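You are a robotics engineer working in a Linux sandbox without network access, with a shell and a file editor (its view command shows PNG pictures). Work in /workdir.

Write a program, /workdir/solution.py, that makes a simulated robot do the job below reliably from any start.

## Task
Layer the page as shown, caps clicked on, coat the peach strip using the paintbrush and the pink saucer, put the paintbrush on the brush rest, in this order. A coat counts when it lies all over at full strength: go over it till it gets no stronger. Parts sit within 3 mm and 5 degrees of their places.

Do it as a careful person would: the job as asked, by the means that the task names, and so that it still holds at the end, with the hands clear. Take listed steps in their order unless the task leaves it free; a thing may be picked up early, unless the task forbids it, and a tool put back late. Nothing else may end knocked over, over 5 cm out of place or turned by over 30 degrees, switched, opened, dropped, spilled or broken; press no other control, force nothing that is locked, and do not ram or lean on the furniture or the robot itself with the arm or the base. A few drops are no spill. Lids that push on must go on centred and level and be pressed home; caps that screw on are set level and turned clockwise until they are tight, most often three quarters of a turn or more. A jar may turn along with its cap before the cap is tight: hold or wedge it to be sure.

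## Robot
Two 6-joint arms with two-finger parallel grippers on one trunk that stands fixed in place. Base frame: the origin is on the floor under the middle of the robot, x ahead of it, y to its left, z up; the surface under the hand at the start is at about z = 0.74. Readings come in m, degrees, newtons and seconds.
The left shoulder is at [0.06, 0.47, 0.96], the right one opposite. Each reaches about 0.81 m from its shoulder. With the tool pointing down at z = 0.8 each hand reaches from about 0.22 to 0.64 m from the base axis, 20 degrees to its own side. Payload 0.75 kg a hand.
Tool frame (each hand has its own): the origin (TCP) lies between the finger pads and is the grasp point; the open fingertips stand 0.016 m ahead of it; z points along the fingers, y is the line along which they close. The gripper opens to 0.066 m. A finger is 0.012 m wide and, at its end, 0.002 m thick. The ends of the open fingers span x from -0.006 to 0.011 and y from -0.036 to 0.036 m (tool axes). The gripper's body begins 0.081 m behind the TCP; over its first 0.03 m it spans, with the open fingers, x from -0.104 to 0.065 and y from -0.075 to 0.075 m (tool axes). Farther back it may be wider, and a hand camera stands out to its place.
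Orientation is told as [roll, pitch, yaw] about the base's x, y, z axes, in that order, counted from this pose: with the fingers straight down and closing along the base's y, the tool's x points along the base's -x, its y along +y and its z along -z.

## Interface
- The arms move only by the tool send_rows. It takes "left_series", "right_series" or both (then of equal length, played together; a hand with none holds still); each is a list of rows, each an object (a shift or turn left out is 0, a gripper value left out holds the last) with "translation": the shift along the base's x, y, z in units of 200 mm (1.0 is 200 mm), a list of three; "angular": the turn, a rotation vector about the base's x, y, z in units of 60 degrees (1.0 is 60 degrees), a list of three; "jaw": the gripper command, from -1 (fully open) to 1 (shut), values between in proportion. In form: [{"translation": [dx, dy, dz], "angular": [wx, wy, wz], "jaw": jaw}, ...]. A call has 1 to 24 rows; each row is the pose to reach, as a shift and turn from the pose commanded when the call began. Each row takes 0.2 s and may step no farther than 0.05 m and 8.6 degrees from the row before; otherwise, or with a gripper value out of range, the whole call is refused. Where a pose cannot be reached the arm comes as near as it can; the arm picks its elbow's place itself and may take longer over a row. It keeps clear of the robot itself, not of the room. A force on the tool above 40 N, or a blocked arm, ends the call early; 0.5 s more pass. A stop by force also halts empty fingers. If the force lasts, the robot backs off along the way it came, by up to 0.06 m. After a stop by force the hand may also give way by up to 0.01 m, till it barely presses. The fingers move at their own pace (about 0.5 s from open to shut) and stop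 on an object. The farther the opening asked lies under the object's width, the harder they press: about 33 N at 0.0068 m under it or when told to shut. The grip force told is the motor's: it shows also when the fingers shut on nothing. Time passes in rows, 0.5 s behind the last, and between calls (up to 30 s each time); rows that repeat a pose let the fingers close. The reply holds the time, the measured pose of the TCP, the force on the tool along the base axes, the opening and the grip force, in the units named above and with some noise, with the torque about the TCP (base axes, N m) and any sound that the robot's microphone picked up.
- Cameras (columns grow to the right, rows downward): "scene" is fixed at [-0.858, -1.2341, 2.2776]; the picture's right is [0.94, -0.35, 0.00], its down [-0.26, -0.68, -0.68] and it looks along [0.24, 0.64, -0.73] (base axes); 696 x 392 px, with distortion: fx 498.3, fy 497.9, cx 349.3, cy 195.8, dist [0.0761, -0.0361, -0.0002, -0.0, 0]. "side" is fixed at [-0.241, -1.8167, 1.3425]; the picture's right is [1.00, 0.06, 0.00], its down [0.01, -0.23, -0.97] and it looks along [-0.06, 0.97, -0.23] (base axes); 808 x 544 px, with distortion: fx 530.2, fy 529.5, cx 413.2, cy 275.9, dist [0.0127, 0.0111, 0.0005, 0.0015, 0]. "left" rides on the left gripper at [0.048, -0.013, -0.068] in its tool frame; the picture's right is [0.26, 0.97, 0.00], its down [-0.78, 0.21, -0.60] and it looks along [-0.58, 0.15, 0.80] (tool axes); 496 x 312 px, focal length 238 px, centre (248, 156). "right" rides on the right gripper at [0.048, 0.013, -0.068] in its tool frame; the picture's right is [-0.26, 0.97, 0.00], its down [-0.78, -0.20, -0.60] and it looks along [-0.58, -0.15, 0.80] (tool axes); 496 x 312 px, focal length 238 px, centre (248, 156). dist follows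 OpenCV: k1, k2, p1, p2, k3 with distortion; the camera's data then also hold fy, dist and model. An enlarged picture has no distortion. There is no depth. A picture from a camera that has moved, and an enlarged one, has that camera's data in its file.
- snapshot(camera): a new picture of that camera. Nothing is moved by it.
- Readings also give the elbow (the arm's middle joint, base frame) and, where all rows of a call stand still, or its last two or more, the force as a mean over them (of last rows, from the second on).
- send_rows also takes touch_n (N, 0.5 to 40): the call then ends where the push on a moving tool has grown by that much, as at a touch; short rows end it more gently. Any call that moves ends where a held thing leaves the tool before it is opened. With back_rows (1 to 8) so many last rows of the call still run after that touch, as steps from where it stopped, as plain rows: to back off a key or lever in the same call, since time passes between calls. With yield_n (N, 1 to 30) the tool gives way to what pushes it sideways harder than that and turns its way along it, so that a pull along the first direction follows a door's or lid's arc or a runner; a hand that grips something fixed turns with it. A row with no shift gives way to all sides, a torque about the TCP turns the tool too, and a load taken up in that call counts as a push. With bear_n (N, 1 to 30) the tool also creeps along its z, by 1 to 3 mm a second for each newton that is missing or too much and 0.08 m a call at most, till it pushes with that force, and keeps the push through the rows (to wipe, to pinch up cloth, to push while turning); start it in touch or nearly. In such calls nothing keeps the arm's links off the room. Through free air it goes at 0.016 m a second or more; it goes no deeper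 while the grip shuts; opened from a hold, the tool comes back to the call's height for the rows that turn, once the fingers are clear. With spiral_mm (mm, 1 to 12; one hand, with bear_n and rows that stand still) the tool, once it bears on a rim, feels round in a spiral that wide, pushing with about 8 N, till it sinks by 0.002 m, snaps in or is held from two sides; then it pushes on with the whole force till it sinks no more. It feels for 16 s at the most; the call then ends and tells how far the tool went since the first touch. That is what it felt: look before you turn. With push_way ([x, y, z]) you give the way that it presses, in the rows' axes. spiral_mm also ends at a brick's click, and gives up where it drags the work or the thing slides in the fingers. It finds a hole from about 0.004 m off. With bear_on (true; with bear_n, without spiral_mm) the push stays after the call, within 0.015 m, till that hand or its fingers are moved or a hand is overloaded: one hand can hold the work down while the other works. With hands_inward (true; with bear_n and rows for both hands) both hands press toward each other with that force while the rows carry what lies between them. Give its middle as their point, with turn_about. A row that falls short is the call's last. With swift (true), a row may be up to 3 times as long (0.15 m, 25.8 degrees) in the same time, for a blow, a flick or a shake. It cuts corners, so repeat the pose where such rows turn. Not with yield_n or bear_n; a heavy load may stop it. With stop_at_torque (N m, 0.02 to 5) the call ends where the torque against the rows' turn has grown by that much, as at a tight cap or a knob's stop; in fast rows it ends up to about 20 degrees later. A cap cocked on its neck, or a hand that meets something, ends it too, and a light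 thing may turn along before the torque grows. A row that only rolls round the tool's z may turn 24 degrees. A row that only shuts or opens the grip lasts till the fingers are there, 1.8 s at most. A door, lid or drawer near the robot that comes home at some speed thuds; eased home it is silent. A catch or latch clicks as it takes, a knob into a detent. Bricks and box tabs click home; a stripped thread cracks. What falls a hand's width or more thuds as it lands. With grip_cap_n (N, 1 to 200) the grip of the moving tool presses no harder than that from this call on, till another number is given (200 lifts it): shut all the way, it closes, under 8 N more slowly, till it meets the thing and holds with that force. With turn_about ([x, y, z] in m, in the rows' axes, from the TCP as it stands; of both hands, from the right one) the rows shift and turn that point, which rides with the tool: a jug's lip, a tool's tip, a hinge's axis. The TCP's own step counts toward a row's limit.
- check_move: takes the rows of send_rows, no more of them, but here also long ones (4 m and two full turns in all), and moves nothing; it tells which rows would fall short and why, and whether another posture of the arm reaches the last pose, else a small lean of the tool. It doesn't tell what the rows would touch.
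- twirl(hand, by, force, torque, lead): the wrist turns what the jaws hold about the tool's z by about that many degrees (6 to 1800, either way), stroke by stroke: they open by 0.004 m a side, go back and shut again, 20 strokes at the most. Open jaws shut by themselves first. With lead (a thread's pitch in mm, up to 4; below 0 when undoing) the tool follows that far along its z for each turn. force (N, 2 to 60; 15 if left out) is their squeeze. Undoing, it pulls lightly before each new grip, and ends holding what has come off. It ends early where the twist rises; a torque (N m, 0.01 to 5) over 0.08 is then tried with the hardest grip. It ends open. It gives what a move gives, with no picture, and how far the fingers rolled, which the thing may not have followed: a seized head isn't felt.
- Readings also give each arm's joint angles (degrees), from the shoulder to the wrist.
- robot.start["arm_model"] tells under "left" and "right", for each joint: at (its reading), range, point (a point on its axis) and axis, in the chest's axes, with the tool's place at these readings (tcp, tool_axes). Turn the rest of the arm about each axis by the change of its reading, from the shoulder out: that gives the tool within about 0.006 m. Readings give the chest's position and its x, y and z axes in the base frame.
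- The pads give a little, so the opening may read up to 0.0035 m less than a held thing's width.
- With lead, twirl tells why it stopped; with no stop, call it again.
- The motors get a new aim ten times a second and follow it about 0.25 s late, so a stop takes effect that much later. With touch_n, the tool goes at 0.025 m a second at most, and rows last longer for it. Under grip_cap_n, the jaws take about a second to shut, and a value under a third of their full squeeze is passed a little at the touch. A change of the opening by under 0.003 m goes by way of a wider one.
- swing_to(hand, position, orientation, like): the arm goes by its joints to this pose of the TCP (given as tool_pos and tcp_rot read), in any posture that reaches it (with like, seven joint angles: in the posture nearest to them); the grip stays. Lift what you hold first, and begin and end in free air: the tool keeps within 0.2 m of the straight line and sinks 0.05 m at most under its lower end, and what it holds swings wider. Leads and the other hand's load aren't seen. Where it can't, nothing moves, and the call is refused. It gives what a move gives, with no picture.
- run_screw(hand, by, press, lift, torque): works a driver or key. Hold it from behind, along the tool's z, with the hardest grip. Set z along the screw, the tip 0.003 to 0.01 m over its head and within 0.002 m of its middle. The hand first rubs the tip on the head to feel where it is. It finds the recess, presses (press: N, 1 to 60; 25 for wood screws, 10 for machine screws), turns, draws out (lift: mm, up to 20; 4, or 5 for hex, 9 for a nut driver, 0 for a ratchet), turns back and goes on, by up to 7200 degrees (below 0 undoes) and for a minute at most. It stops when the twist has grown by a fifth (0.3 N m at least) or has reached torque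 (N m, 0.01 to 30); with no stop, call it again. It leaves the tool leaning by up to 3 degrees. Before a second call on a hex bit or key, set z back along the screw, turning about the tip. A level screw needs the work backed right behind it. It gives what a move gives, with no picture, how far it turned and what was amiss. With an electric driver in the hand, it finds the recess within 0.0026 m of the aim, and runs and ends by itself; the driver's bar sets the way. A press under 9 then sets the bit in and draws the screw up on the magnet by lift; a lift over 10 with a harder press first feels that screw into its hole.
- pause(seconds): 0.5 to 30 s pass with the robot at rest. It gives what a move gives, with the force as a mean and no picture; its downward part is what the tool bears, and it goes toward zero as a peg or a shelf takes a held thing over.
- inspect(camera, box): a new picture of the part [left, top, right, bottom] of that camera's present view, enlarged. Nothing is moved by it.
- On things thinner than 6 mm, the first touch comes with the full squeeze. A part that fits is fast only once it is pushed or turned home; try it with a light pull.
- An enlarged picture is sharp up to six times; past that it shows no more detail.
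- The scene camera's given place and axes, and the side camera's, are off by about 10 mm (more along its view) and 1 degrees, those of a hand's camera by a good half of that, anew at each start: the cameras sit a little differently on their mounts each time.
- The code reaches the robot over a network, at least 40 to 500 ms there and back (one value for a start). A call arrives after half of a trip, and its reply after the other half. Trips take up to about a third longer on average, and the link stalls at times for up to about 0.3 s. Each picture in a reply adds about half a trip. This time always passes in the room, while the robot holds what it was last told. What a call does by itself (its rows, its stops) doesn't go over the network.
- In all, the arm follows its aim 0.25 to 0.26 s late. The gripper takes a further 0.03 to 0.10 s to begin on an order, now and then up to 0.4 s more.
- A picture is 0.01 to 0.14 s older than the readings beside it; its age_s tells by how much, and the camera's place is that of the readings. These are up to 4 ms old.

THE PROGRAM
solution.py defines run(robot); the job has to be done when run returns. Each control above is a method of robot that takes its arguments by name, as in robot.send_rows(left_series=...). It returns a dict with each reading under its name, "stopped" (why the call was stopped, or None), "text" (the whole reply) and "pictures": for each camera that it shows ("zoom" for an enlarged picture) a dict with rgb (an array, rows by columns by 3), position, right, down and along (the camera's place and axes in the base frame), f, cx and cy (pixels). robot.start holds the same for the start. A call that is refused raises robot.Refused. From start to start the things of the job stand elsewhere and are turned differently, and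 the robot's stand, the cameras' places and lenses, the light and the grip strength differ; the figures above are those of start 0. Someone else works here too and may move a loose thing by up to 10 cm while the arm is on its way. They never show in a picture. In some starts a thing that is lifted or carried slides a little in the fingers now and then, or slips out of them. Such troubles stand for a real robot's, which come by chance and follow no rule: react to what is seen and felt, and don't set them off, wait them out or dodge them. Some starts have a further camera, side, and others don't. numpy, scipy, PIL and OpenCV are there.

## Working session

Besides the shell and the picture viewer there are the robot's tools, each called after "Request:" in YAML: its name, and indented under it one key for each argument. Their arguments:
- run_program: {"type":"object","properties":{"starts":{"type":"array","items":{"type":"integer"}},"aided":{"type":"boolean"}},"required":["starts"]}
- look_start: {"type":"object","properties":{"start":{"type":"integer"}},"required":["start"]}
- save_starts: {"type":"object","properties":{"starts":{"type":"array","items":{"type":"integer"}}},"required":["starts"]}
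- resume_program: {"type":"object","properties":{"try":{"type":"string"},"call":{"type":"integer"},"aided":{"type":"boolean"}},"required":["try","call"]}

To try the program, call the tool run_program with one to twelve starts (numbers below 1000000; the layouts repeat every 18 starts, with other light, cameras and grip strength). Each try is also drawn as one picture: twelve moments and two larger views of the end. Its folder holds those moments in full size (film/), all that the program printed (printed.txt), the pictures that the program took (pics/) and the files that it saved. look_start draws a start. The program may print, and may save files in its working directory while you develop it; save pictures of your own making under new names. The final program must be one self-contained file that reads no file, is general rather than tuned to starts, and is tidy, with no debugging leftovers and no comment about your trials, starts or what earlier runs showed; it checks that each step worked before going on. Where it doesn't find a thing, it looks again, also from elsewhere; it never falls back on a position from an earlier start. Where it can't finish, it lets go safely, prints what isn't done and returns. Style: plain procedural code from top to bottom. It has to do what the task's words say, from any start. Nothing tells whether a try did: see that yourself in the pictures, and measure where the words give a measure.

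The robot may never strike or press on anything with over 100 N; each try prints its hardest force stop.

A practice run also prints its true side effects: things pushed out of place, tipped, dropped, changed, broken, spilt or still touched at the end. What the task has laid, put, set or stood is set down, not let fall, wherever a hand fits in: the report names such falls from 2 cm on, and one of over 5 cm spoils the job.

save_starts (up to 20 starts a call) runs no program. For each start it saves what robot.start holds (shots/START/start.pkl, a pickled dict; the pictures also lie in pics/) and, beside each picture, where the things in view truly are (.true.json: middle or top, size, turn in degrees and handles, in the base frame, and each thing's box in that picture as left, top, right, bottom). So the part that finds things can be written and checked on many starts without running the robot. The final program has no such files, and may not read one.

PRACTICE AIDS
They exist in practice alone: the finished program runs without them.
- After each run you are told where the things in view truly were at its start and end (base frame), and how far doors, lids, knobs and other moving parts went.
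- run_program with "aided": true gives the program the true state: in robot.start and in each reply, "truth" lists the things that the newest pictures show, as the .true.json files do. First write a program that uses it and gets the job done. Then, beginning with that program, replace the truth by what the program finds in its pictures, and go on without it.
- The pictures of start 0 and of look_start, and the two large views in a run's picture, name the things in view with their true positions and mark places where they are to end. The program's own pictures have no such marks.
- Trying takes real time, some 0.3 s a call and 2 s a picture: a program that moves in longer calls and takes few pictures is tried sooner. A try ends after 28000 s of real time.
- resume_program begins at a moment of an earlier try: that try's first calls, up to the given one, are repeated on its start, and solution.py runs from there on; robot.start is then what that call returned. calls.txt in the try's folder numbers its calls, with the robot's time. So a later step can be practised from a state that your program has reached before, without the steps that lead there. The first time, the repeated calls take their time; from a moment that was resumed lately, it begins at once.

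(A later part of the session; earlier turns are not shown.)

Request:
run_program:
  starts: [212,213,214,215,216,217,218,219,220,221,222,223]
  aided: false

```text
start 212: the program ran to its end; ended at 827 s after 459 calls; force stops 0; side effects: none; picture: runs/102_start212/film.png
truly, at the start (base frame, m): blue strip middle [0.44, 0.375, 0.763], turned -90.0 degrees; blue strip middle [0.44, 0.0, 0.763], turned -90.0 degrees; black strip middle [0.44, 0.455, 0.763], turned -90.0 degrees; black strip middle [0.44, 0.525, 0.763], turned -90.0 degrees; peach strip middle [0.44, 0.288, 0.763], turned -90.0 degrees; post cap middle [0.256, -0.195, 0.746], turned -147.0 degrees; post cap middle [0.39, -0.261, 0.755], turned -16.0 degrees; post cap middle [0.309, -0.262, 0.755], turned -159.0 degrees; post cap middle [0.314, -0.056, 0.755], turned 66.0 degrees; post cap middle [0.299, -0.203, 0.755], turned -5.0 degrees; post cap middle [0.584, 0.015, 0.755], turned 67.0 degrees; paintbrush middle [0.417, -0.085, 0.77], turned 0.0 degrees; pink saucer middle [0.508, -0.239, 0.755], turned -80.0 degrees; brush rest top [0.415, -0.085, 0.765], turned 90.0 degrees; journal with brass posts middle [0.44, 0.15, 0.765], turned -90.0 degrees; brown work board middle [0.44, 0.15, 0.755], turned -90.0 degrees
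truly, at the end (base frame, m): blue strip middle [0.44, 0.19, 0.763], turned -90.0 degrees; blue strip middle [0.439, 0.11, 0.763], turned -90.0 degrees; black strip middle [0.439, 0.19, 0.767], turned -90.0 degrees; black strip middle [0.439, 0.11, 0.767], turned -90.0 degrees; peach strip middle [0.439, 0.149, 0.771], turned -90.0 degrees; post cap middle [0.353, 0.19, 0.776], turned 118.0 degrees; post cap middle [0.353, 0.11, 0.776], turned 75.0 degrees; post cap middle [0.525, 0.15, 0.78], turned -108.0 degrees; post cap middle [0.525, 0.19, 0.776], turned 70.0 degrees; post cap middle [0.353, 0.15, 0.78], turned 21.0 degrees; post cap middle [0.525, 0.11, 0.776], turned 26.0 degrees; paintbrush middle [0.415, -0.083, 0.771], turned -1.0 degrees; pink saucer middle [0.508, -0.239, 0.755], turned -80.0 degrees; brush rest top [0.415, -0.085, 0.765], turned 90.0 degrees; journal with brass posts middle [0.439, 0.15, 0.765], turned -90.0 degrees; brown work board middle [0.44, 0.15, 0.755], turned -90.0 degrees
truly, parts that move: paintbrush bristles turns from -45 (shut) to 45 (open) degrees: 0.1 at the start, -18.8 to 0.1 on the way, 0.1 at the end

start 213: the program ran to its end; ended at 793 s after 432 calls; force stops 0; side effects: none; picture: runs/102_start213/film.png
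truly, at the start (base frame, m): blue strip middle [0.44, 0.175, 0.763], turned -90.0 degrees; blue strip middle [0.44, -0.2, 0.763], turned -90.0 degrees; black strip middle [0.44, 0.255, 0.763], turned -90.0 degrees; black strip middle [0.44, 0.325, 0.763], turned -90.0 degrees; peach strip middle [0.44, 0.088, 0.763], turned -90.0 degrees; post cap middle [0.259, -0.385, 0.746], turned 51.0 degrees; post cap middle [0.581, -0.184, 0.755], turned 71.0 degrees; post cap middle [0.312, -0.227, 0.755], turned 151.0 degrees; post cap middle [0.334, -0.529, 0.746], turned -168.0 degrees; post cap middle [0.297, -0.28, 0.755], turned -79.0 degrees; post cap middle [0.584, -0.153, 0.755], turned -29.0 degrees; paintbrush middle [0.477, -0.254, 0.767], turned -88.0 degrees; pink saucer middle [0.534, -0.426, 0.755], turned 76.0 degrees; brush rest top [0.415, -0.285, 0.765], turned 90.0 degrees; paintbrush bristles middle [0.481, -0.357, 0.752], turned to -1.4 degrees (shut -45.0, open 45.0); journal with brass posts middle [0.44, -0.05, 0.765], turned -90.0 degrees
truly, at the end (base frame, m): blue strip middle [0.439, -0.011, 0.763], turned -90.0 degrees; blue strip middle [0.439, -0.091, 0.763], turned -90.0 degrees; black strip middle [0.439, -0.011, 0.767], turned -90.0 degrees; black strip middle [0.439, -0.091, 0.767], turned -90.0 degrees; peach strip middle [0.439, -0.051, 0.771], turned -90.0 degrees; post cap middle [0.353, -0.05, 0.78], turned 82.0 degrees; post cap middle [0.526, -0.01, 0.776], turned 87.0 degrees; post cap middle [0.354, -0.01, 0.776], turned 164.0 degrees; post cap middle [0.525, -0.05, 0.78], turned -39.0 degrees; post cap middle [0.353, -0.09, 0.776], turned -64.0 degrees; post cap middle [0.525, -0.09, 0.776], turned -6.0 degrees; paintbrush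 middle [0.415, -0.284, 0.77], turned 0.0 degrees; pink saucer middle [0.534, -0.426, 0.755], turned 77.0 degrees; brush rest top [0.415, -0.285, 0.765], turned 90.0 degrees; paintbrush bristles middle [0.519, -0.285, 0.771], turned to 0.1 degrees (shut -45.0, open 45.0)
truly, parts that move: paintbrush bristles turns from -45 (shut) to 45 (open) degrees: -1.4 at the start, -17.3 to 0.1 on the way, 0.1 at the end

start 214: the program ran to its end; ended at 1005 s after 462 calls; force stops 0; side effects: none; picture: runs/102_start214/film.png
truly, at the start (base frame, m): blue strip middle [0.49, 0.275, 0.763], turned -90.0 degrees; blue strip middle [0.49, -0.1, 0.763], turned -90.0 degrees; black strip middle [0.49, 0.355, 0.763], turned -90.0 degrees; black strip middle [0.49, 0.425, 0.763], turned -90.0 degrees; peach strip middle [0.49, 0.188, 0.763], turned -90.0 degrees; post cap middle [0.343, -0.365, 0.755], turned 126.0 degrees; post cap middle [0.625, -0.194, 0.755], turned -167.0 degrees; post cap middle [0.588, -0.302, 0.755], turned 6.0 degrees; post cap middle [0.345, -0.324, 0.755], turned 20.0 degrees; post cap middle [0.556, -0.308, 0.755], turned 166.0 degrees; post cap middle [0.49, -0.278, 0.755], turned 164.0 degrees; paintbrush middle [0.574, -0.192, 0.761], turned 125.0 degrees; pink saucer middle [0.5, -0.391, 0.752], turned 86.0 degrees; brush rest top [0.465, -0.185, 0.765], turned 90.0 degrees; paintbrush bristles middle [0.514, -0.107, 0.772], turned to 0.1 degrees (shut -45.0, open 45.0); journal with brass posts middle [0.49, 0.05, 0.765], turned -90.0 degrees
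truly, at the end (base frame, m): blue strip middle [0.49, 0.089, 0.763], turned -90.0 degrees; blue strip middle [0.49, 0.011, 0.763], turned -90.0 degrees; black strip middle [0.49, 0.089, 0.767], turned -90.0 degrees; black strip middle [0.489, 0.01, 0.767], turned -90.0 degrees; peach strip middle [0.49, 0.05, 0.771], turned -90.0 degrees; post cap middle [0.576, 0.05, 0.78], turned -179.0 degrees; post cap middle [0.576, 0.01, 0.776], turned -105.0 degrees; post cap middle [0.404, 0.05, 0.78], turned 44.0 degrees; post cap middle [0.576, 0.09, 0.776], turned 56.0 degrees; post cap middle [0.404, 0.01, 0.776], turned -157.0 degrees; post cap middle [0.404, 0.09, 0.776], turned -169.0 degrees; paintbrush middle [0.466, -0.184, 0.771], turned -1.0 degrees; pink saucer middle [0.501, -0.391, 0.752], turned 85.0 degrees; brush rest top [0.465, -0.185, 0.765], turned 90.0 degrees; paintbrush bristles middle [0.571, -0.186, 0.772], turned to 0.1 degrees (shut -45.0, open 45.0)
truly, parts that move: paintbrush bristles turns from -45 (shut) to 45 (open) degrees: 0.1 at the start, -19.9 to 0.6 on the way, 0.1 at the end

start 215: the program ran to its end; ended at 655 s after 371 calls; force stops 0; side effects: none; picture: runs/102_start215/film.png
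truly, at the start (base frame, m): blue strip middle [0.44, 0.175, 0.763], turned -90.0 degrees; blue strip middle [0.44, -0.2, 0.763], turned -90.0 degrees; black strip middle [0.44, 0.255, 0.763], turned -90.0 degrees; black strip middle [0.44, 0.325, 0.763], turned -90.0 degrees; peach strip middle [0.44, 0.088, 0.763], turned -90.0 degrees; post cap middle [0.265, -0.243, 0.746], turned -118.0 degrees; post cap middle [0.27, -0.159, 0.746], turned -47.0 degrees; post cap middle [0.323, -0.524, 0.746], turned 4.0 degrees; post cap middle [0.293, -0.374, 0.755], turned 114.0 degrees; post cap middle [0.363, -0.53, 0.746], turned -10.0 degrees; paintbrush middle [0.314, -0.316, 0.756], turned 102.0 degrees; pink saucer middle [0.508, -0.412, 0.755], turned 165.0 degrees; brush rest top [0.415, -0.285, 0.765], turned 90.0 degrees; paintbrush bristles middle [0.293, -0.214, 0.754], turned to 0.1 degrees (shut -45.0, open 45.0); journal with brass posts middle [0.44, -0.05, 0.765], turned -90.0 degrees; brown work board middle [0.44, -0.05, 0.755], turned -90.0 degrees
truly, at the end (base frame, m): blue strip middle [0.44, -0.01, 0.763], turned -90.0 degrees; blue strip middle [0.439, -0.09, 0.763], turned -90.0 degrees; black strip middle [0.44, -0.011, 0.767], turned -90.0 degrees; black strip middle [0.439, -0.091, 0.767], turned -90.0 degrees; peach strip middle [0.439, -0.05, 0.771], turned -91.0 degrees; post cap middle [0.525, -0.051, 0.78], turned 146.0 degrees; post cap middle [0.353, -0.05, 0.78], turned 12.0 degrees; post cap middle [0.353, -0.09, 0.776], turned 171.0 degrees; post cap middle [0.353, -0.01, 0.776], turned 150.0 degrees; post cap middle [0.525, -0.011, 0.776], turned 21.0 degrees; post cap middle [0.525, -0.091, 0.776], turned 146.0 degrees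; paintbrush middle [0.415, -0.285, 0.77], turned -1.0 degrees; pink saucer middle [0.508, -0.412, 0.755], turned 165.0 degrees; brush rest top [0.415, -0.285, 0.765], turned 90.0 degrees; paintbrush bristles middle [0.52, -0.287, 0.771], turned to 0.1 degrees (shut -45.0, open 45.0)
truly, parts that move: paintbrush bristles turns from -45 (shut) to 45 (open) degrees: 0.1 at the start, -16.5 to 0.1 on the way, 0.1 at the end

start 216: the program ran to its end; ended at 794 s after 411 calls; force stops 0; side effects: none; picture: runs/102_start216/film.png
truly, at the start (base frame, m): blue strip middle [0.44, 0.275, 0.763], turned -90.0 degrees; blue strip middle [0.44, -0.1, 0.763], turned -90.0 degrees; black strip middle [0.44, 0.355, 0.763], turned -90.0 degrees; black strip middle [0.44, 0.425, 0.763], turned -90.0 degrees; peach strip middle [0.44, 0.188, 0.763], turned -90.0 degrees; post cap middle [0.461, -0.264, 0.755], turned 53.0 degrees; post cap middle [0.576, -0.062, 0.755], turned -141.0 degrees; post cap middle [0.569, -0.196, 0.755], turned -89.0 degrees; post cap middle [0.283, 0.088, 0.747], turned 87.0 degrees; post cap middle [0.49, -0.226, 0.755], turned -106.0 degrees; post cap middle [0.407, -0.405, 0.746], turned 103.0 degrees; paintbrush middle [0.514, -0.192, 0.769], turned 171.0 degrees; pink saucer middle [0.496, -0.38, 0.753], turned 12.0 degrees; brush rest top [0.415, -0.185, 0.765], turned 90.0 degrees; paintbrush bristles middle [0.41, -0.177, 0.773], turned to 0.1 degrees (shut -45.0, open 45.0); journal with brass posts middle [0.44, 0.05, 0.765], turned -90.0 degrees
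truly, at the end (base frame, m): blue strip middle [0.44, 0.091, 0.763], turned -90.0 degrees; blue strip middle [0.44, 0.01, 0.763], turned -90.0 degrees; black strip middle [0.441, 0.091, 0.767], turned -90.0 degrees; black strip middle [0.44, 0.01, 0.767], turned -90.0 degrees; peach strip middle [0.441, 0.051, 0.771], turned -90.0 degrees; post cap middle [0.354, 0.011, 0.776], turned 83.0 degrees; post cap middle [0.526, 0.091, 0.776], turned -47.0 degrees; post cap middle [0.526, 0.011, 0.776], turned -26.0 degrees; post cap middle [0.453, 0.251, 0.755], turned 5.0 degrees; post cap middle [0.354, 0.091, 0.776], turned -17.0 degrees; post cap middle [0.526, 0.051, 0.78], turned 169.0 degrees; paintbrush middle [0.541, -0.514, 0.747], turned 25.0 degrees; pink saucer middle [0.496, -0.38, 0.753], turned 12.0 degrees; brush rest top [0.415, -0.185, 0.765], turned 90.0 degrees; paintbrush bristles middle [0.636, -0.47, 0.746], turned to 0.1 degrees (shut -45.0, open 45.0)
truly, parts that move: paintbrush bristles turns from -45 (shut) to 45 (open) degrees: 0.1 at the start, 0.1 to 0.1 on the way, 0.1 at the end
Stopped: no more caps are to be found. Not done: capping post 6; checking the page; coating the peach strip; laying the paintbrush on its rest.

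start 217: the program ran to its end; ended at 684 s after 357 calls; force stops 0; side effects: none; picture: runs/102_start217/film.png
truly, at the start (base frame, m): blue strip middle [0.49, 0.225, 0.763], turned -90.0 degrees; blue strip middle [0.49, -0.15, 0.763], turned -90.0 degrees; black strip middle [0.49, 0.305, 0.763], turned -90.0 degrees; black strip middle [0.49, 0.375, 0.763], turned -90.0 degrees; peach strip middle [0.49, 0.138, 0.763], turned -90.0 degrees; post cap middle [0.586, -0.211, 0.755], turned -135.0 degrees; post cap middle [0.389, -0.484, 0.746], turned 69.0 degrees; post cap middle [0.484, -0.098, 0.755], turned 112.0 degrees; post cap middle [0.322, -0.239, 0.746], turned -135.0 degrees; post cap middle [0.589, -0.256, 0.755], turned -31.0 degrees; post cap middle [0.333, -0.177, 0.747], turned -97.0 degrees; paintbrush middle [0.467, -0.235, 0.77], turned 0.0 degrees; pink saucer middle [0.575, -0.388, 0.755], turned -132.0 degrees; brush rest top [0.465, -0.235, 0.765], turned 90.0 degrees; journal with brass posts middle [0.49, 0.0, 0.765], turned -90.0 degrees; paintbrush bristles middle [0.572, -0.235, 0.771], turned to 0.1 degrees (shut -45.0, open 45.0)
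truly, at the end (base frame, m): blue strip middle [0.49, 0.04, 0.763], turned -90.0 degrees; blue strip middle [0.49, -0.039, 0.763], turned -90.0 degrees; black strip middle [0.49, 0.04, 0.767], turned -90.0 degrees; black strip middle [0.49, -0.04, 0.767], turned -90.0 degrees; peach strip middle [0.489, 0.001, 0.771], turned -91.0 degrees; post cap middle [0.586, -0.211, 0.755], turned -135.0 degrees; post cap middle [0.576, 0.04, 0.776], turned 108.0 degrees; paintbrush middle [0.467, -0.235, 0.77], turned 0.0 degrees; pink saucer middle [0.575, -0.388, 0.755], turned -132.0 degrees; brush rest top [0.465, -0.235, 0.765], turned 90.0 degrees; paintbrush bristles middle [0.572, -0.235, 0.772], turned to 0.1 degrees (shut -45.0, open 45.0)
truly, parts that move: paintbrush bristles turns from -45 (shut) to 45 (open) degrees: 0.1 at the start, 0.1 to 0.1 on the way, 0.1 at the end
Stopped: the cap has moved. Not done: capping post 5; capping post 6; checking the page; coating the peach strip; laying the paintbrush on its rest.

start 218: the program ran to its end; ended at 774 s after 421 calls; force stops 0; side effects: none; picture: runs/102_start218/film.png
truly, at the start (base frame, m): blue strip middle [0.49, 0.225, 0.763], turned -90.0 degrees; blue strip middle [0.49, -0.15, 0.763], turned -90.0 degrees; black strip middle [0.49, 0.305, 0.763], turned -90.0 degrees; black strip middle [0.49, 0.375, 0.763], turned -90.0 degrees; peach strip middle [0.49, 0.138, 0.763], turned -90.0 degrees; post cap middle [0.347, 0.003, 0.755], turned 123.0 degrees; post cap middle [0.363, -0.404, 0.755], turned -13.0 degrees; post cap middle [0.506, -0.407, 0.755], turned -1.0 degrees; post cap middle [0.639, -0.155, 0.755], turned -166.0 degrees; post cap middle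 [0.322, -0.111, 0.746], turned 43.0 degrees; post cap middle [0.442, -0.213, 0.755], turned -42.0 degrees; paintbrush middle [0.401, -0.204, 0.764], turned -145.0 degrees; pink saucer middle [0.616, -0.378, 0.755], turned 93.0 degrees; brush rest top [0.465, -0.235, 0.765], turned 90.0 degrees; paintbrush bristles middle [0.316, -0.264, 0.749], turned to 0.1 degrees (shut -45.0, open 45.0); journal with brass posts middle [0.49, 0.0, 0.765], turned -90.0 degrees
truly, at the end (base frame, m): blue strip middle [0.49, 0.04, 0.763], turned -90.0 degrees; blue strip middle [0.489, -0.04, 0.763], turned -90.0 degrees; black strip middle [0.491, 0.04, 0.767], turned -90.0 degrees; black strip middle [0.489, -0.04, 0.767], turned -90.0 degrees; peach strip middle [0.489, 0.0, 0.771], turned -91.0 degrees; post cap middle [0.576, 0.039, 0.776], turned 155.0 degrees; post cap middle [0.576, -0.001, 0.78], turned 63.0 degrees; post cap middle [0.404, -0.04, 0.776], turned 41.0 degrees; post cap middle [0.576, -0.041, 0.776], turned -141.0 degrees; post cap middle [0.404, 0.0, 0.78], turned 84.0 degrees; post cap middle [0.404, 0.04, 0.776], turned 39.0 degrees; paintbrush middle [0.465, -0.234, 0.77], turned 0.0 degrees; pink saucer middle [0.616, -0.378, 0.755], turned 93.0 degrees; brush rest top [0.465, -0.235, 0.765], turned 90.0 degrees; paintbrush bristles middle [0.57, -0.234, 0.771], turned to 0.1 degrees (shut -45.0, open 45.0)
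truly, parts that move: paintbrush bristles turns from -45 (shut) to 45 (open) degrees: 0.1 at the start, -22.8 to 0.1 on the way, 0.1 at the end

start 219: the program ran to its end; ended at 643 s after 356 calls; force stops 0; side effects: none; picture: runs/102_start219/film.png
truly, at the start (base frame, m): blue strip middle [0.54, 0.275, 0.763], turned -90.0 degrees; blue strip middle [0.54, -0.1, 0.763], turned -90.0 degrees; black strip middle [0.54, 0.355, 0.763], turned -90.0 degrees; black strip middle [0.54, 0.425, 0.763], turned -90.0 degrees; peach strip middle [0.54, 0.188, 0.763], turned -90.0 degrees; post cap middle [0.545, -0.157, 0.755], turned 103.0 degrees; post cap middle [0.36, -0.288, 0.746], turned 61.0 degrees; post cap middle [0.416, -0.14, 0.755], turned 175.0 degrees; post cap middle [0.621, -0.222, 0.755], turned -116.0 degrees; paintbrush middle [0.517, -0.187, 0.756], turned -36.0 degrees; pink saucer middle [0.665, -0.299, 0.755], turned 25.0 degrees; brush rest top [0.515, -0.185, 0.765], turned 90.0 degrees; journal with brass posts middle [0.54, 0.05, 0.765], turned -90.0 degrees; brown work board middle [0.54, 0.05, 0.755], turned -90.0 degrees
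truly, at the end (base frame, m): blue strip middle [0.539, 0.089, 0.763], turned -90.0 degrees; blue strip middle [0.539, 0.011, 0.763], turned -90.0 degrees; black strip middle [0.539, 0.09, 0.767], turned -90.0 degrees; black strip middle [0.539, 0.01, 0.767], turned -90.0 degrees; peach strip middle [0.539, 0.05, 0.771], turned -89.0 degrees; post cap middle [0.453, 0.05, 0.78], turned 153.0 degrees; post cap middle [0.625, 0.05, 0.78], turned -14.0 degrees; post cap middle [0.625, 0.01, 0.776], turned 167.0 degrees; post cap middle [0.453, 0.09, 0.776], turned 76.0 degrees; post cap middle [0.625, 0.09, 0.776], turned -152.0 degrees; post cap middle [0.453, 0.01, 0.776], turned -75.0 degrees; paintbrush middle [0.557, -0.431, 0.746], turned -15.0 degrees; pink saucer middle [0.665, -0.299, 0.755], turned 25.0 degrees; brush rest top [0.515, -0.185, 0.765], turned 90.0 degrees; paintbrush bristles middle [0.658, -0.458, 0.749], turned to 0.1 degrees (shut -45.0, open 45.0)
truly, parts that move: paintbrush bristles turns from -45 (shut) to 45 (open) degrees: 0.1 at the start, 0.1 to 0.1 on the way, 0.1 at the end
Stopped: the paintbrush can't be gripped. Not done: coating the peach strip; laying the paintbrush on its rest.

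start 220: the program ran to its end; ended at 1033 s after 491 calls; force stops 0; side effects: none; picture: runs/102_start220/film.png
truly, at the start (base frame, m): blue strip middle [0.54, 0.175, 0.763], turned -90.0 degrees; blue strip middle [0.54, -0.2, 0.763], turned -90.0 degrees; black strip middle [0.54, 0.255, 0.763], turned -90.0 degrees; black strip middle [0.54, 0.325, 0.763], turned -90.0 degrees; peach strip middle [0.54, 0.088, 0.763], turned -90.0 degrees; post cap middle [0.402, -0.341, 0.755], turned 114.0 degrees; post cap middle [0.608, -0.264, 0.755], turned -166.0 degrees; post cap middle [0.354, -0.069, 0.746], turned -26.0 degrees; post cap middle [0.571, -0.253, 0.755], turned 94.0 degrees; post cap middle [0.443, -0.146, 0.755], turned -25.0 degrees; post cap middle [0.407, -0.379, 0.755], turned -78.0 degrees; paintbrush middle [0.517, -0.285, 0.77], turned 0.0 degrees; pink saucer middle [0.682, -0.378, 0.755], turned -63.0 degrees; brush rest top [0.515, -0.285, 0.765], turned 90.0 degrees; journal with brass posts middle [0.54, -0.05, 0.765], turned -90.0 degrees; brown work board middle [0.54, -0.05, 0.755], turned -90.0 degrees
truly, at the end (base frame, m): blue strip middle [0.54, -0.01, 0.763], turned -90.0 degrees; blue strip middle [0.54, -0.09, 0.763], turned -90.0 degrees; black strip middle [0.54, -0.09, 0.767], turned -90.0 degrees; black strip middle [0.54, -0.011, 0.767], turned -90.0 degrees; peach strip middle [0.539, -0.049, 0.771], turned -90.0 degrees; post cap middle [0.454, -0.01, 0.776], turned -171.0 degrees; post cap middle [0.454, -0.05, 0.78], turned 132.0 degrees; post cap middle [0.626, -0.01, 0.776], turned -86.0 degrees; post cap middle [0.626, -0.05, 0.78], turned -162.0 degrees; post cap middle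 [0.626, -0.09, 0.776], turned -77.0 degrees; post cap middle [0.454, -0.09, 0.776], turned -49.0 degrees; paintbrush middle [0.517, -0.284, 0.77], turned 0.0 degrees; pink saucer middle [0.682, -0.378, 0.755], turned -63.0 degrees; brush rest top [0.515, -0.285, 0.765], turned 90.0 degrees; paintbrush bristles middle [0.622, -0.285, 0.771], turned to 0.1 degrees (shut -45.0, open 45.0)
truly, parts that move: paintbrush bristles turns from -45 (shut) to 45 (open) degrees: 0.1 at the start, -21.4 to 0.1 on the way, 0.1 at the end

start 221: the program ran to its end; ended at 886 s after 480 calls; force stops 0; side effects: none; picture: runs/102_start221/film.png
truly, at the start (base frame, m): blue strip middle [0.49, 0.325, 0.763], turned -90.0 degrees; blue strip middle [0.49, -0.05, 0.763], turned -90.0 degrees; black strip middle [0.49, 0.405, 0.763], turned -90.0 degrees; black strip middle [0.49, 0.475, 0.763], turned -90.0 degrees; peach strip middle [0.49, 0.238, 0.763], turned -90.0 degrees; post cap middle [0.35, -0.151, 0.755], turned -38.0 degrees; post cap middle [0.459, -0.158, 0.755], turned 164.0 degrees; post cap middle [0.345, -0.277, 0.755], turned -168.0 degrees; post cap middle [0.635, -0.116, 0.755], turned 89.0 degrees; post cap middle [0.476, 0.0, 0.755], turned -128.0 degrees; paintbrush middle [0.573, -0.146, 0.756], turned -142.0 degrees; pink saucer middle [0.522, -0.335, 0.752], turned 40.0 degrees; brush rest top [0.465, -0.135, 0.765], turned 90.0 degrees; journal with brass posts middle [0.49, 0.1, 0.765], turned -90.0 degrees; brown work board middle [0.49, 0.1, 0.755], turned -90.0 degrees; paintbrush bristles middle [0.491, -0.211, 0.754], turned to 0.1 degrees (shut -45.0, open 45.0)
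truly, at the end (base frame, m): blue strip middle [0.49, 0.14, 0.763], turned -90.0 degrees; blue strip middle [0.489, 0.06, 0.763], turned -90.0 degrees; black strip middle [0.49, 0.139, 0.767], turned -90.0 degrees; black strip middle [0.49, 0.059, 0.767], turned -90.0 degrees; peach strip middle [0.489, 0.1, 0.771], turned -90.0 degrees; post cap middle [0.575, 0.06, 0.776], turned -12.0 degrees; post cap middle [0.403, 0.14, 0.776], turned -178.0 degrees; post cap middle [0.575, 0.1, 0.78], turned -128.0 degrees; post cap middle [0.403, 0.06, 0.776], turned -47.0 degrees; post cap middle [0.403, 0.1, 0.78], turned 96.0 degrees; post cap middle [0.575, 0.14, 0.776], turned -142.0 degrees; paintbrush middle [0.465, -0.134, 0.771], turned -1.0 degrees; pink saucer middle [0.522, -0.336, 0.752], turned 39.0 degrees; brush rest top [0.465, -0.135, 0.765], turned 90.0 degrees
truly, parts that move: paintbrush bristles turns from -45 (shut) to 45 (open) degrees: 0.1 at the start, -17 to 0.1 on the way, 0.1 at the end

start 222: the program ran to its end; ended at 776 s after 387 calls; force stops 0; side effects: none; picture: runs/102_start222/film.png
truly, at the start (base frame, m): blue strip middle [0.49, 0.225, 0.763], turned -90.0 degrees; blue strip middle [0.49, -0.15, 0.763], turned -90.0 degrees; black strip middle [0.49, 0.305, 0.763], turned -90.0 degrees; black strip middle [0.49, 0.375, 0.763], turned -90.0 degrees; peach strip middle [0.49, 0.138, 0.763], turned -90.0 degrees; post cap middle [0.325, -0.012, 0.746], turned 132.0 degrees; post cap middle [0.351, -0.262, 0.755], turned 68.0 degrees; post cap middle [0.361, -0.354, 0.755], turned 15.0 degrees; post cap middle [0.469, -0.222, 0.755], turned 47.0 degrees; post cap middle [0.376, -0.481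, 0.746], turned -81.0 degrees; paintbrush middle [0.449, -0.259, 0.761], turned 94.0 degrees; pink saucer middle [0.596, -0.29, 0.755], turned 135.0 degrees; brush rest top [0.465, -0.235, 0.765], turned 90.0 degrees; paintbrush bristles middle [0.442, -0.155, 0.771], turned to 0.1 degrees (shut -45.0, open 45.0); journal with brass posts middle [0.49, 0.0, 0.765], turned -90.0 degrees; brown work board middle [0.49, 0.0, 0.755], turned -90.0 degrees
truly, at the end (base frame, m): blue strip middle [0.49, 0.04, 0.763], turned -90.0 degrees; blue strip middle [0.489, -0.04, 0.763], turned -90.0 degrees; black strip middle [0.49, 0.04, 0.767], turned -90.0 degrees; black strip middle [0.489, -0.04, 0.767], turned -90.0 degrees; peach strip middle [0.489, 0.001, 0.771], turned -90.0 degrees; post cap middle [0.575, 0.04, 0.776], turned 78.0 degrees; post cap middle [0.404, -0.04, 0.776], turned 146.0 degrees; post cap middle [0.403, 0.04, 0.776], turned -88.0 degrees; post cap middle [0.403, 0.0, 0.78], turned 123.0 degrees; post cap middle [0.576, -0.04, 0.776], turned 117.0 degrees; post cap middle [0.575, 0.0, 0.78], turned 12.0 degrees; paintbrush middle [0.467, -0.236, 0.77], turned -1.0 degrees; pink saucer middle [0.596, -0.29, 0.755], turned 135.0 degrees; brush rest top [0.465, -0.235, 0.765], turned 90.0 degrees
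truly, parts that move: paintbrush bristles turns from -45 (shut) to 45 (open) degrees: 0.1 at the start, -23.7 to 0.1 on the way, 0.1 at the end

start 223: the program ran to its end; ended at 1013 s after 476 calls; force stops 0; side effects: none; picture: runs/102_start223/film.png
truly, at the start (base frame, m): blue strip middle [0.44, 0.225, 0.763], turned -90.0 degrees; blue strip middle [0.44, -0.15, 0.763], turned -90.0 degrees; black strip middle [0.44, 0.305, 0.763], turned -90.0 degrees; black strip middle [0.44, 0.375, 0.763], turned -90.0 degrees; peach strip middle [0.44, 0.138, 0.763], turned -90.0 degrees; post cap middle [0.598, -0.164, 0.747], turned -90.0 degrees; post cap middle [0.282, -0.367, 0.746], turned -81.0 degrees; post cap middle [0.27, -0.086, 0.746], turned 153.0 degrees; post cap middle [0.435, -0.28, 0.755], turned 103.0 degrees; post cap middle [0.501, -0.371, 0.755], turned -179.0 degrees; post cap middle [0.258, -0.231, 0.746], turned 174.0 degrees; paintbrush middle [0.507, -0.238, 0.768], turned -178.0 degrees; pink saucer middle [0.536, -0.257, 0.755], turned -26.0 degrees; brush rest top [0.415, -0.235, 0.765], turned 90.0 degrees; journal with brass posts middle [0.44, 0.0, 0.765], turned -90.0 degrees; paintbrush bristles middle [0.403, -0.242, 0.774], turned to 0.1 degrees (shut -45.0, open 45.0)
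truly, at the end (base frame, m): blue strip middle [0.439, 0.04, 0.763], turned -90.0 degrees; blue strip middle [0.44, -0.041, 0.763], turned -90.0 degrees; black strip middle [0.44, 0.039, 0.767], turned -90.0 degrees; black strip middle [0.44, -0.041, 0.767], turned -90.0 degrees; peach strip middle [0.439, 0.0, 0.771], turned -90.0 degrees; post cap middle [0.353, -0.001, 0.78], turned 10.0 degrees; post cap middle [0.525, -0.001, 0.78], turned 154.0 degrees; post cap middle [0.525, 0.039, 0.776], turned -123.0 degrees; post cap middle [0.525, -0.041, 0.776], turned 179.0 degrees; post cap middle [0.353, 0.039, 0.776], turned -103.0 degrees; post cap middle [0.353, -0.041, 0.776], turned 86.0 degrees; paintbrush middle [0.417, -0.235, 0.77], turned 0.0 degrees; pink saucer middle [0.536, -0.257, 0.755], turned -26.0 degrees; brush rest top [0.415, -0.235, 0.765], turned 90.0 degrees; paintbrush bristles middle [0.521, -0.235, 0.771], turned to 0.1 degrees (shut -45.0, open 45.0)
truly, parts that move: paintbrush bristles turns from -45 (shut) to 45 (open) degrees: 0.1 at the start, -22.5 to 0.1 on the way, 0.1 at the end
```

```bash
cd /workdir; ls; ls runs | tail -15; wc -l src/*; cat src/80_caps*
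```

```text
dev
pics
runs
shots
solution.py
src
start0
view
101_start156
101_start157
101_start158
102_start212
102_start213
102_start214
102_start215
102_start216
102_start217
102_start218
102_start219
102_start220
102_start221
102_start222
102_start223
  113 src/10_geometry.py
  142 src/15_things.py
  275 src/20_arm.py
  207 src/30_vision.py
  147 src/40_calibration.py
  272 src/50_find.py
  150 src/60_handling.py
  128 src/70_strips.py
  218 src/80_caps.py
  125 src/85_brush.py
  198 src/87_paint.py
   63 src/90_job.py
 2038 total


# ---------------------------------------------------------------- the caps

CAP_PITCHES = (0, 10, 20, 27, 34, 40, 45, -15, -30)
CAP_OPENINGS, CAP_RELEASE = (0.03, 0.023), 0.021


def cap_grasp(middle, yaw, pitch, above):
    """The tool's pose on an upright cap, with the fingertips that far above its bottom."""
    return grasp(middle + (above / 2 + 0.5 * MM) * UP, yaw, pitch * DEG, middle[2] - 6 * MM + above)


def turn_to_cap(arm, middle, pitch, above, widths, heights):
    """The best heading and opening of the hand at an upright cap."""
    plans = []
    for width, yaw in product(widths, range(-150, 151, 15)):
        tool = cap_grasp(middle, bearing(middle - arm.shoulder) + yaw * DEG, pitch, above)
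        score = ease(arm, tool, hand_points(width), heights) - abs(yaw) / 400 + 50 * (width - widths[0])
        plans.append(Record(score=score, arm=arm, tool=tool, width=width, pitch=pitch, above=above))
    return best(plans)


def ways_to_seat(post):
    """How the arms could hold a cap on this post, the best way first."""
    heights, middle = relief(post), post.pose[:3, 3] + 6 * MM * UP
    ways = [turn_to_cap(arm, middle, pitch, above, [CAP_RELEASE], heights)
            for arm, pitch, above in product((world.right, world.left), CAP_PITCHES[:-2], (3.5 * MM, 5 * MM))]
    for way in filter(None, ways):
        way.score -= (way.pitch / 40) ** 2 + 150 * way.above
    return sorted(filter(None, ways), key=lambda way: -way.score)


def plan_seating(cap, ways):
    """The best way to take this cap straight to its post, or None."""
    heights, plans = relief(cap), []
    for way in ways if tilt(cap.pose) < 20 * DEG else ():
        plan = turn_to_cap(way.arm, cap.pose[:3, 3], way.pitch, way.above, CAP_OPENINGS, heights)
        if plan:
            plan.score, plan.thing, plan.way = plan.score + way.score, cap, way
            plans.append(plan)
    return best(plans)


def free_spots(heights, arms, count=8):
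    """Places on the bare board with room for a cap and the fingers, as near to these arms as can be."""
    ring = turned(((0, 0), (12, 0)), 8)
    spots = [np.array([x, y, BOARD_TOP]) for x, y in product(np.arange(-0.13, 0.131, 0.02), np.arange(-0.4, 0.401, 0.02))]
    spots = [spot for spot in spots if (abs(height_at(heights[::len(ROOMS) - 1], spot + ring) - BOARD_TOP) < MM).all()]
    return sorted(spots, key=lambda spot: max(abs(norm(spot[:2] - arm.shoulder[:2]) - 0.45) for arm in arms))[:count]


def takes_for_standing(arm, cap, heights):
    """Ways to grip a cap, each with the hand's pitch at which it is then set down nearer to upright.

    Where something stands in the way, the fingers take it a little to one side, or less deep.
    """
    middle, axis, takes = cap.pose[:3, 3], cap.pose[:3, 2], []
    if axis[2] > 0.5:
        for pitch, above, aside in product(CAP_PITCHES, (3 * MM, 5.5 * MM), turned(((0, 0), (2.5, 0)), 4)[3:]):
            plan = turn_to_cap(arm, middle + aside, pitch, above, CAP_OPENINGS, heights)
            if plan:
                plan.score -= 120 * (above - 3 * MM + norm(aside))
                takes.append((plan, pitch))
        return takes
    lying = axis[2] > -0.5
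    yaws = bearing(axis) + np.arange(4) * np.pi / 2 if lying else np.arange(0, 360, 20) * DEG
    asides = np.outer([0, 2, 4, -2], axis) * MM if lying else turned(((0, 0), (2.5, 0)), 4)[3:]
    for yaw, pitch, width, aside, above in product(yaws, (-42, -34, -25, -15, 0, 20, 30, 40, 48), CAP_OPENINGS, asides, (0, 2 * MM)):
        tool = grasp(middle + aside, yaw, pitch * DEG, middle[2] - 5 * MM + above)
        score = ease(arm, tool, hand_points(width), heights) + 50 * (width - CAP_OPENINGS[0]) - 120 * norm(aside) - 250 * above
        plan = Record(score=score, tool=tool, width=width, pitch=pitch)
        way = round(-axis @ rz(yaw)[:, 0]) if lying else np.sign(pitch)
        takes += [(plan, pitch - way * by) for by in (0, 65, 75, 85) if -42 <= pitch - way * by <= 48 and score > -np.inf]
    return takes


def plan_standing(cap, seater):
    """The best way to turn a cap toward upright, or to bring it where that arm can get at it; None if there is none."""
    heights, plans = relief(cap), []
    for arm in (world.right, world.left):
        takes = takes_for_standing(arm, cap, heights)
        takes = sorted(takes, key=lambda take: take[0].score + abs(take[0].pitch - take[1]) / 25, reverse=True)[:12]
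        for spot, (plan, pitch), yaw in product(free_spots(heights, (arm, seater)), takes, range(-120, 121, 30)):
            tool = hand_pose(spot, bearing(spot - arm.shoulder) + yaw * DEG, pitch * DEG)
            held = tool @ inverse(plan.tool) @ cap.pose
            lowest = min(carry(held, CAP)[:, 2].min(), carry(tool, FINGER_TIP)[:, 2].min())
            tool = shifted(tool, np.r_[spot[:2] - held[:2, 3], BOARD_TOP + 1.5 * MM - lowest])
            score = plan.score + ease(arm, tool, hand_points(CAP_OPENINGS[-1]), heights) - abs(yaw) / 400 - (pitch / 60) ** 2
            score += abs(plan.pitch - pitch) / 25 - 8 * max(norm(spot[:2] - seater.shoulder[:2]), 0.5)
            plans.append(Record(score=score, arm=arm, thing=cap, tool=plan.tool, width=plan.width, goal=tool))
    return best(plans)


def aim_cap(arm, seat, post):
    """The tool's pose with the held cap in its seat, from one picture of both the cap and the post.

    A picture tells little of how far off the cap is, so along the line of sight the place where it was gripped counts more.
    """
    gripped = (where(arm) @ inverse(arm.source.grip))[:3, 3]
    view = see_held(arm)
    ray, gap = arm.held.pose[:3, 3] - view.eye[:3, 3], gripped - arm.held.pose[:3, 3]
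    arm.grip = inverse(shifted(arm.held.pose, 0.7 * ray * (ray[:2] @ gap[:2]) / (ray[:2] @ ray[:2]))) @ where(arm)
    fit = locate([view], post, post.pose, np.r_[MM, MM, 0.5 * MM, np.full(3, 0.1 * DEG)], 13)
    return shifted(seat @ arm.grip, (fit.pose - post.pose)[:3, 3] * (fit.share > 0.5))


def clicked():
    return [sound for sound in world.sounds if sound in ("snap", "pop")][-1:] == ["snap"]


def seat_cap(plan, post):
    """Take a cap and press it on the post. Once it is down it isn't lifted again, for it may hold without a click."""
    arm, cap = plan.arm, plan.thing
    take(plan)
    seat = pose(post.pose[:3, 3] + 6 * MM * UP, plan.way.tool[:3, :3] @ arm.grip[:3, :3].T)
    for _ in range(3):
        travel(arm, within_reach(arm, shifted(seat @ arm.grip, 0.022 * UP)))
        goal = aim_cap(arm, seat, post)
        if slack(arm, goal) < -DEG or height_over(relief(cap, post)[0], carry(goal, hand_points(opening(arm)))).min() < 0:
            break
        if settle(arm, shifted(goal, 0.011 * UP), points=carry(inverse(arm.grip), [-6 * MM * UP])) > 2.5 * MM:
            continue
        world.sounds = []
        move(arm, shifted(goal, 0.004 * UP), step=0.003)
        press(arm, goal, 12)
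        down = where(arm)[2, 3] < goal[2, 3] + 0.004
        ease_off(arm)
        if down or clicked():
            let_go(arm, CAP_RELEASE)
            cap.pose, cap.lost = seat, not clicked()
            if cap.lost:
                raise Setback("a cap doesn't click on its post")
            post.cap = cap
            return
        move(arm, shifted(where(arm), 0.015 * UP), step=0.005)
    world.failures.append(plan.way.tool)
    raise Setback("a cap doesn't go on its post")


def bears_cap(view, post):
    """Whether the view shows brass where a cap on this post would be, and none beside that."""
    def covered(points, posts):
        masks = [fill(np.zeros(view.fingers.shape, np.uint8), view, carry(p.pose, points + 6 * MM * UP)) for p in posts]
        return np.any(masks, axis=0) & ~view.fingers

    brass, inside = brassiness(view.rgb), covered(CAP, [post])
    beside = covered(CAP * [2.2, 2.2, 1], [post]) & ~covered(CAP * 1.25, world.posts)
    return np.sum(brass[inside] > 0.35) >= 0.5 * inside.sum() and np.sum(brass[beside] > 0.45) <= 0.06 * inside.sum()


def press_home(post, way):
    """Press on a cap that has been left on its post with the tips of the shut fingers, harder each time, till it clicks.

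    Returns whether the cap is on the post.
    """
    arm, corners = way.arm, carry(way.tool, FINGER_TIP[::2])
    goal = shifted(way.tool, post.pose[:3, 3] + 0.012 * UP - corners[corners[:, 2] < corners[:, 2].min() + MM].mean(0))
    for force in (14, 20, 26):
        if not bears_cap(look_at(arm, post.pose[:3, 3], 0.14), post):
            return False
        arm.jaw, world.sounds = 0, []
        travel(arm, shifted(goal, 0.022 * UP))
        sight(look(arm))
        settle(arm, shifted(goal, 0.012 * UP), points=FINGER_TIP)
        move(arm, shifted(goal, 0.005 * UP), step=0.003)
        press(arm, goal, force)
        let_go(arm, 0)
        if clicked():
            return True
    print("A cap is on its post and has been pressed, but without a click.")
    return True


def stock_caps():
    """Look closely at all that may be a cap, and search the table if that leaves none."""
    for cap in loose_caps():
        if cap.lost:
            world.caps.remove(cap)
            note_caps(look_around(cap.pose[:3, 3]))
    for arm in (None, world.right, world.left, world.right):
        if arm:
            note_caps(tour(arm))
        for cap in loose_caps():
            if not cap.checked:
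                check_cap(cap)
        if loose_caps():
            return
    raise Trouble("no more caps are to be found")


def caps_at(post):
    return [cap for cap in loose_caps() if norm(cap.pose[:2, 3] - post.pose[:2, 3]) < 0.022]


def cap_post(post):
    """Put a cap on this post. One that is in the way goes first; if none stands upright in easy reach, one is stood up or brought nearer."""
    ways = ways_to_seat(post)
    if not ways:
        raise Trouble("a post is out of reach")
    for cap in caps_at(post):
        if cap.lost:
            post.missed = True
            if press_home(post, ways[0]):
                cap.pose, cap.lost, post.cap = shifted(post.pose, 6 * MM * UP), False, cap
                return
    for margin in (0.5, 0.5, 0.5, 0.9, 0.9, 3, 3):
        stock_caps()
        caps = sorted(caps_at(post) or loose_caps(), key=lambda cap: tilt(cap.pose) + norm(cap.pose[:2, 3] - ways[0].arm.shoulder[:2]))
        plan = best(plan_seating(cap, [way for way in ways if way.score > ways[0].score - margin][:10]) for cap in caps)
        if plan:
            return seat_cap(plan, post)
        plan = next(filter(None, (plan_standing(cap, ways[0].arm) for cap in caps)), None)
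        if plan:
            take(plan)
            set_down(plan.arm, plan.goal, CAP_OPENINGS[-1])
            plan.thing.checked = False
    raise Trouble("the caps that are left can't be gripped")
```

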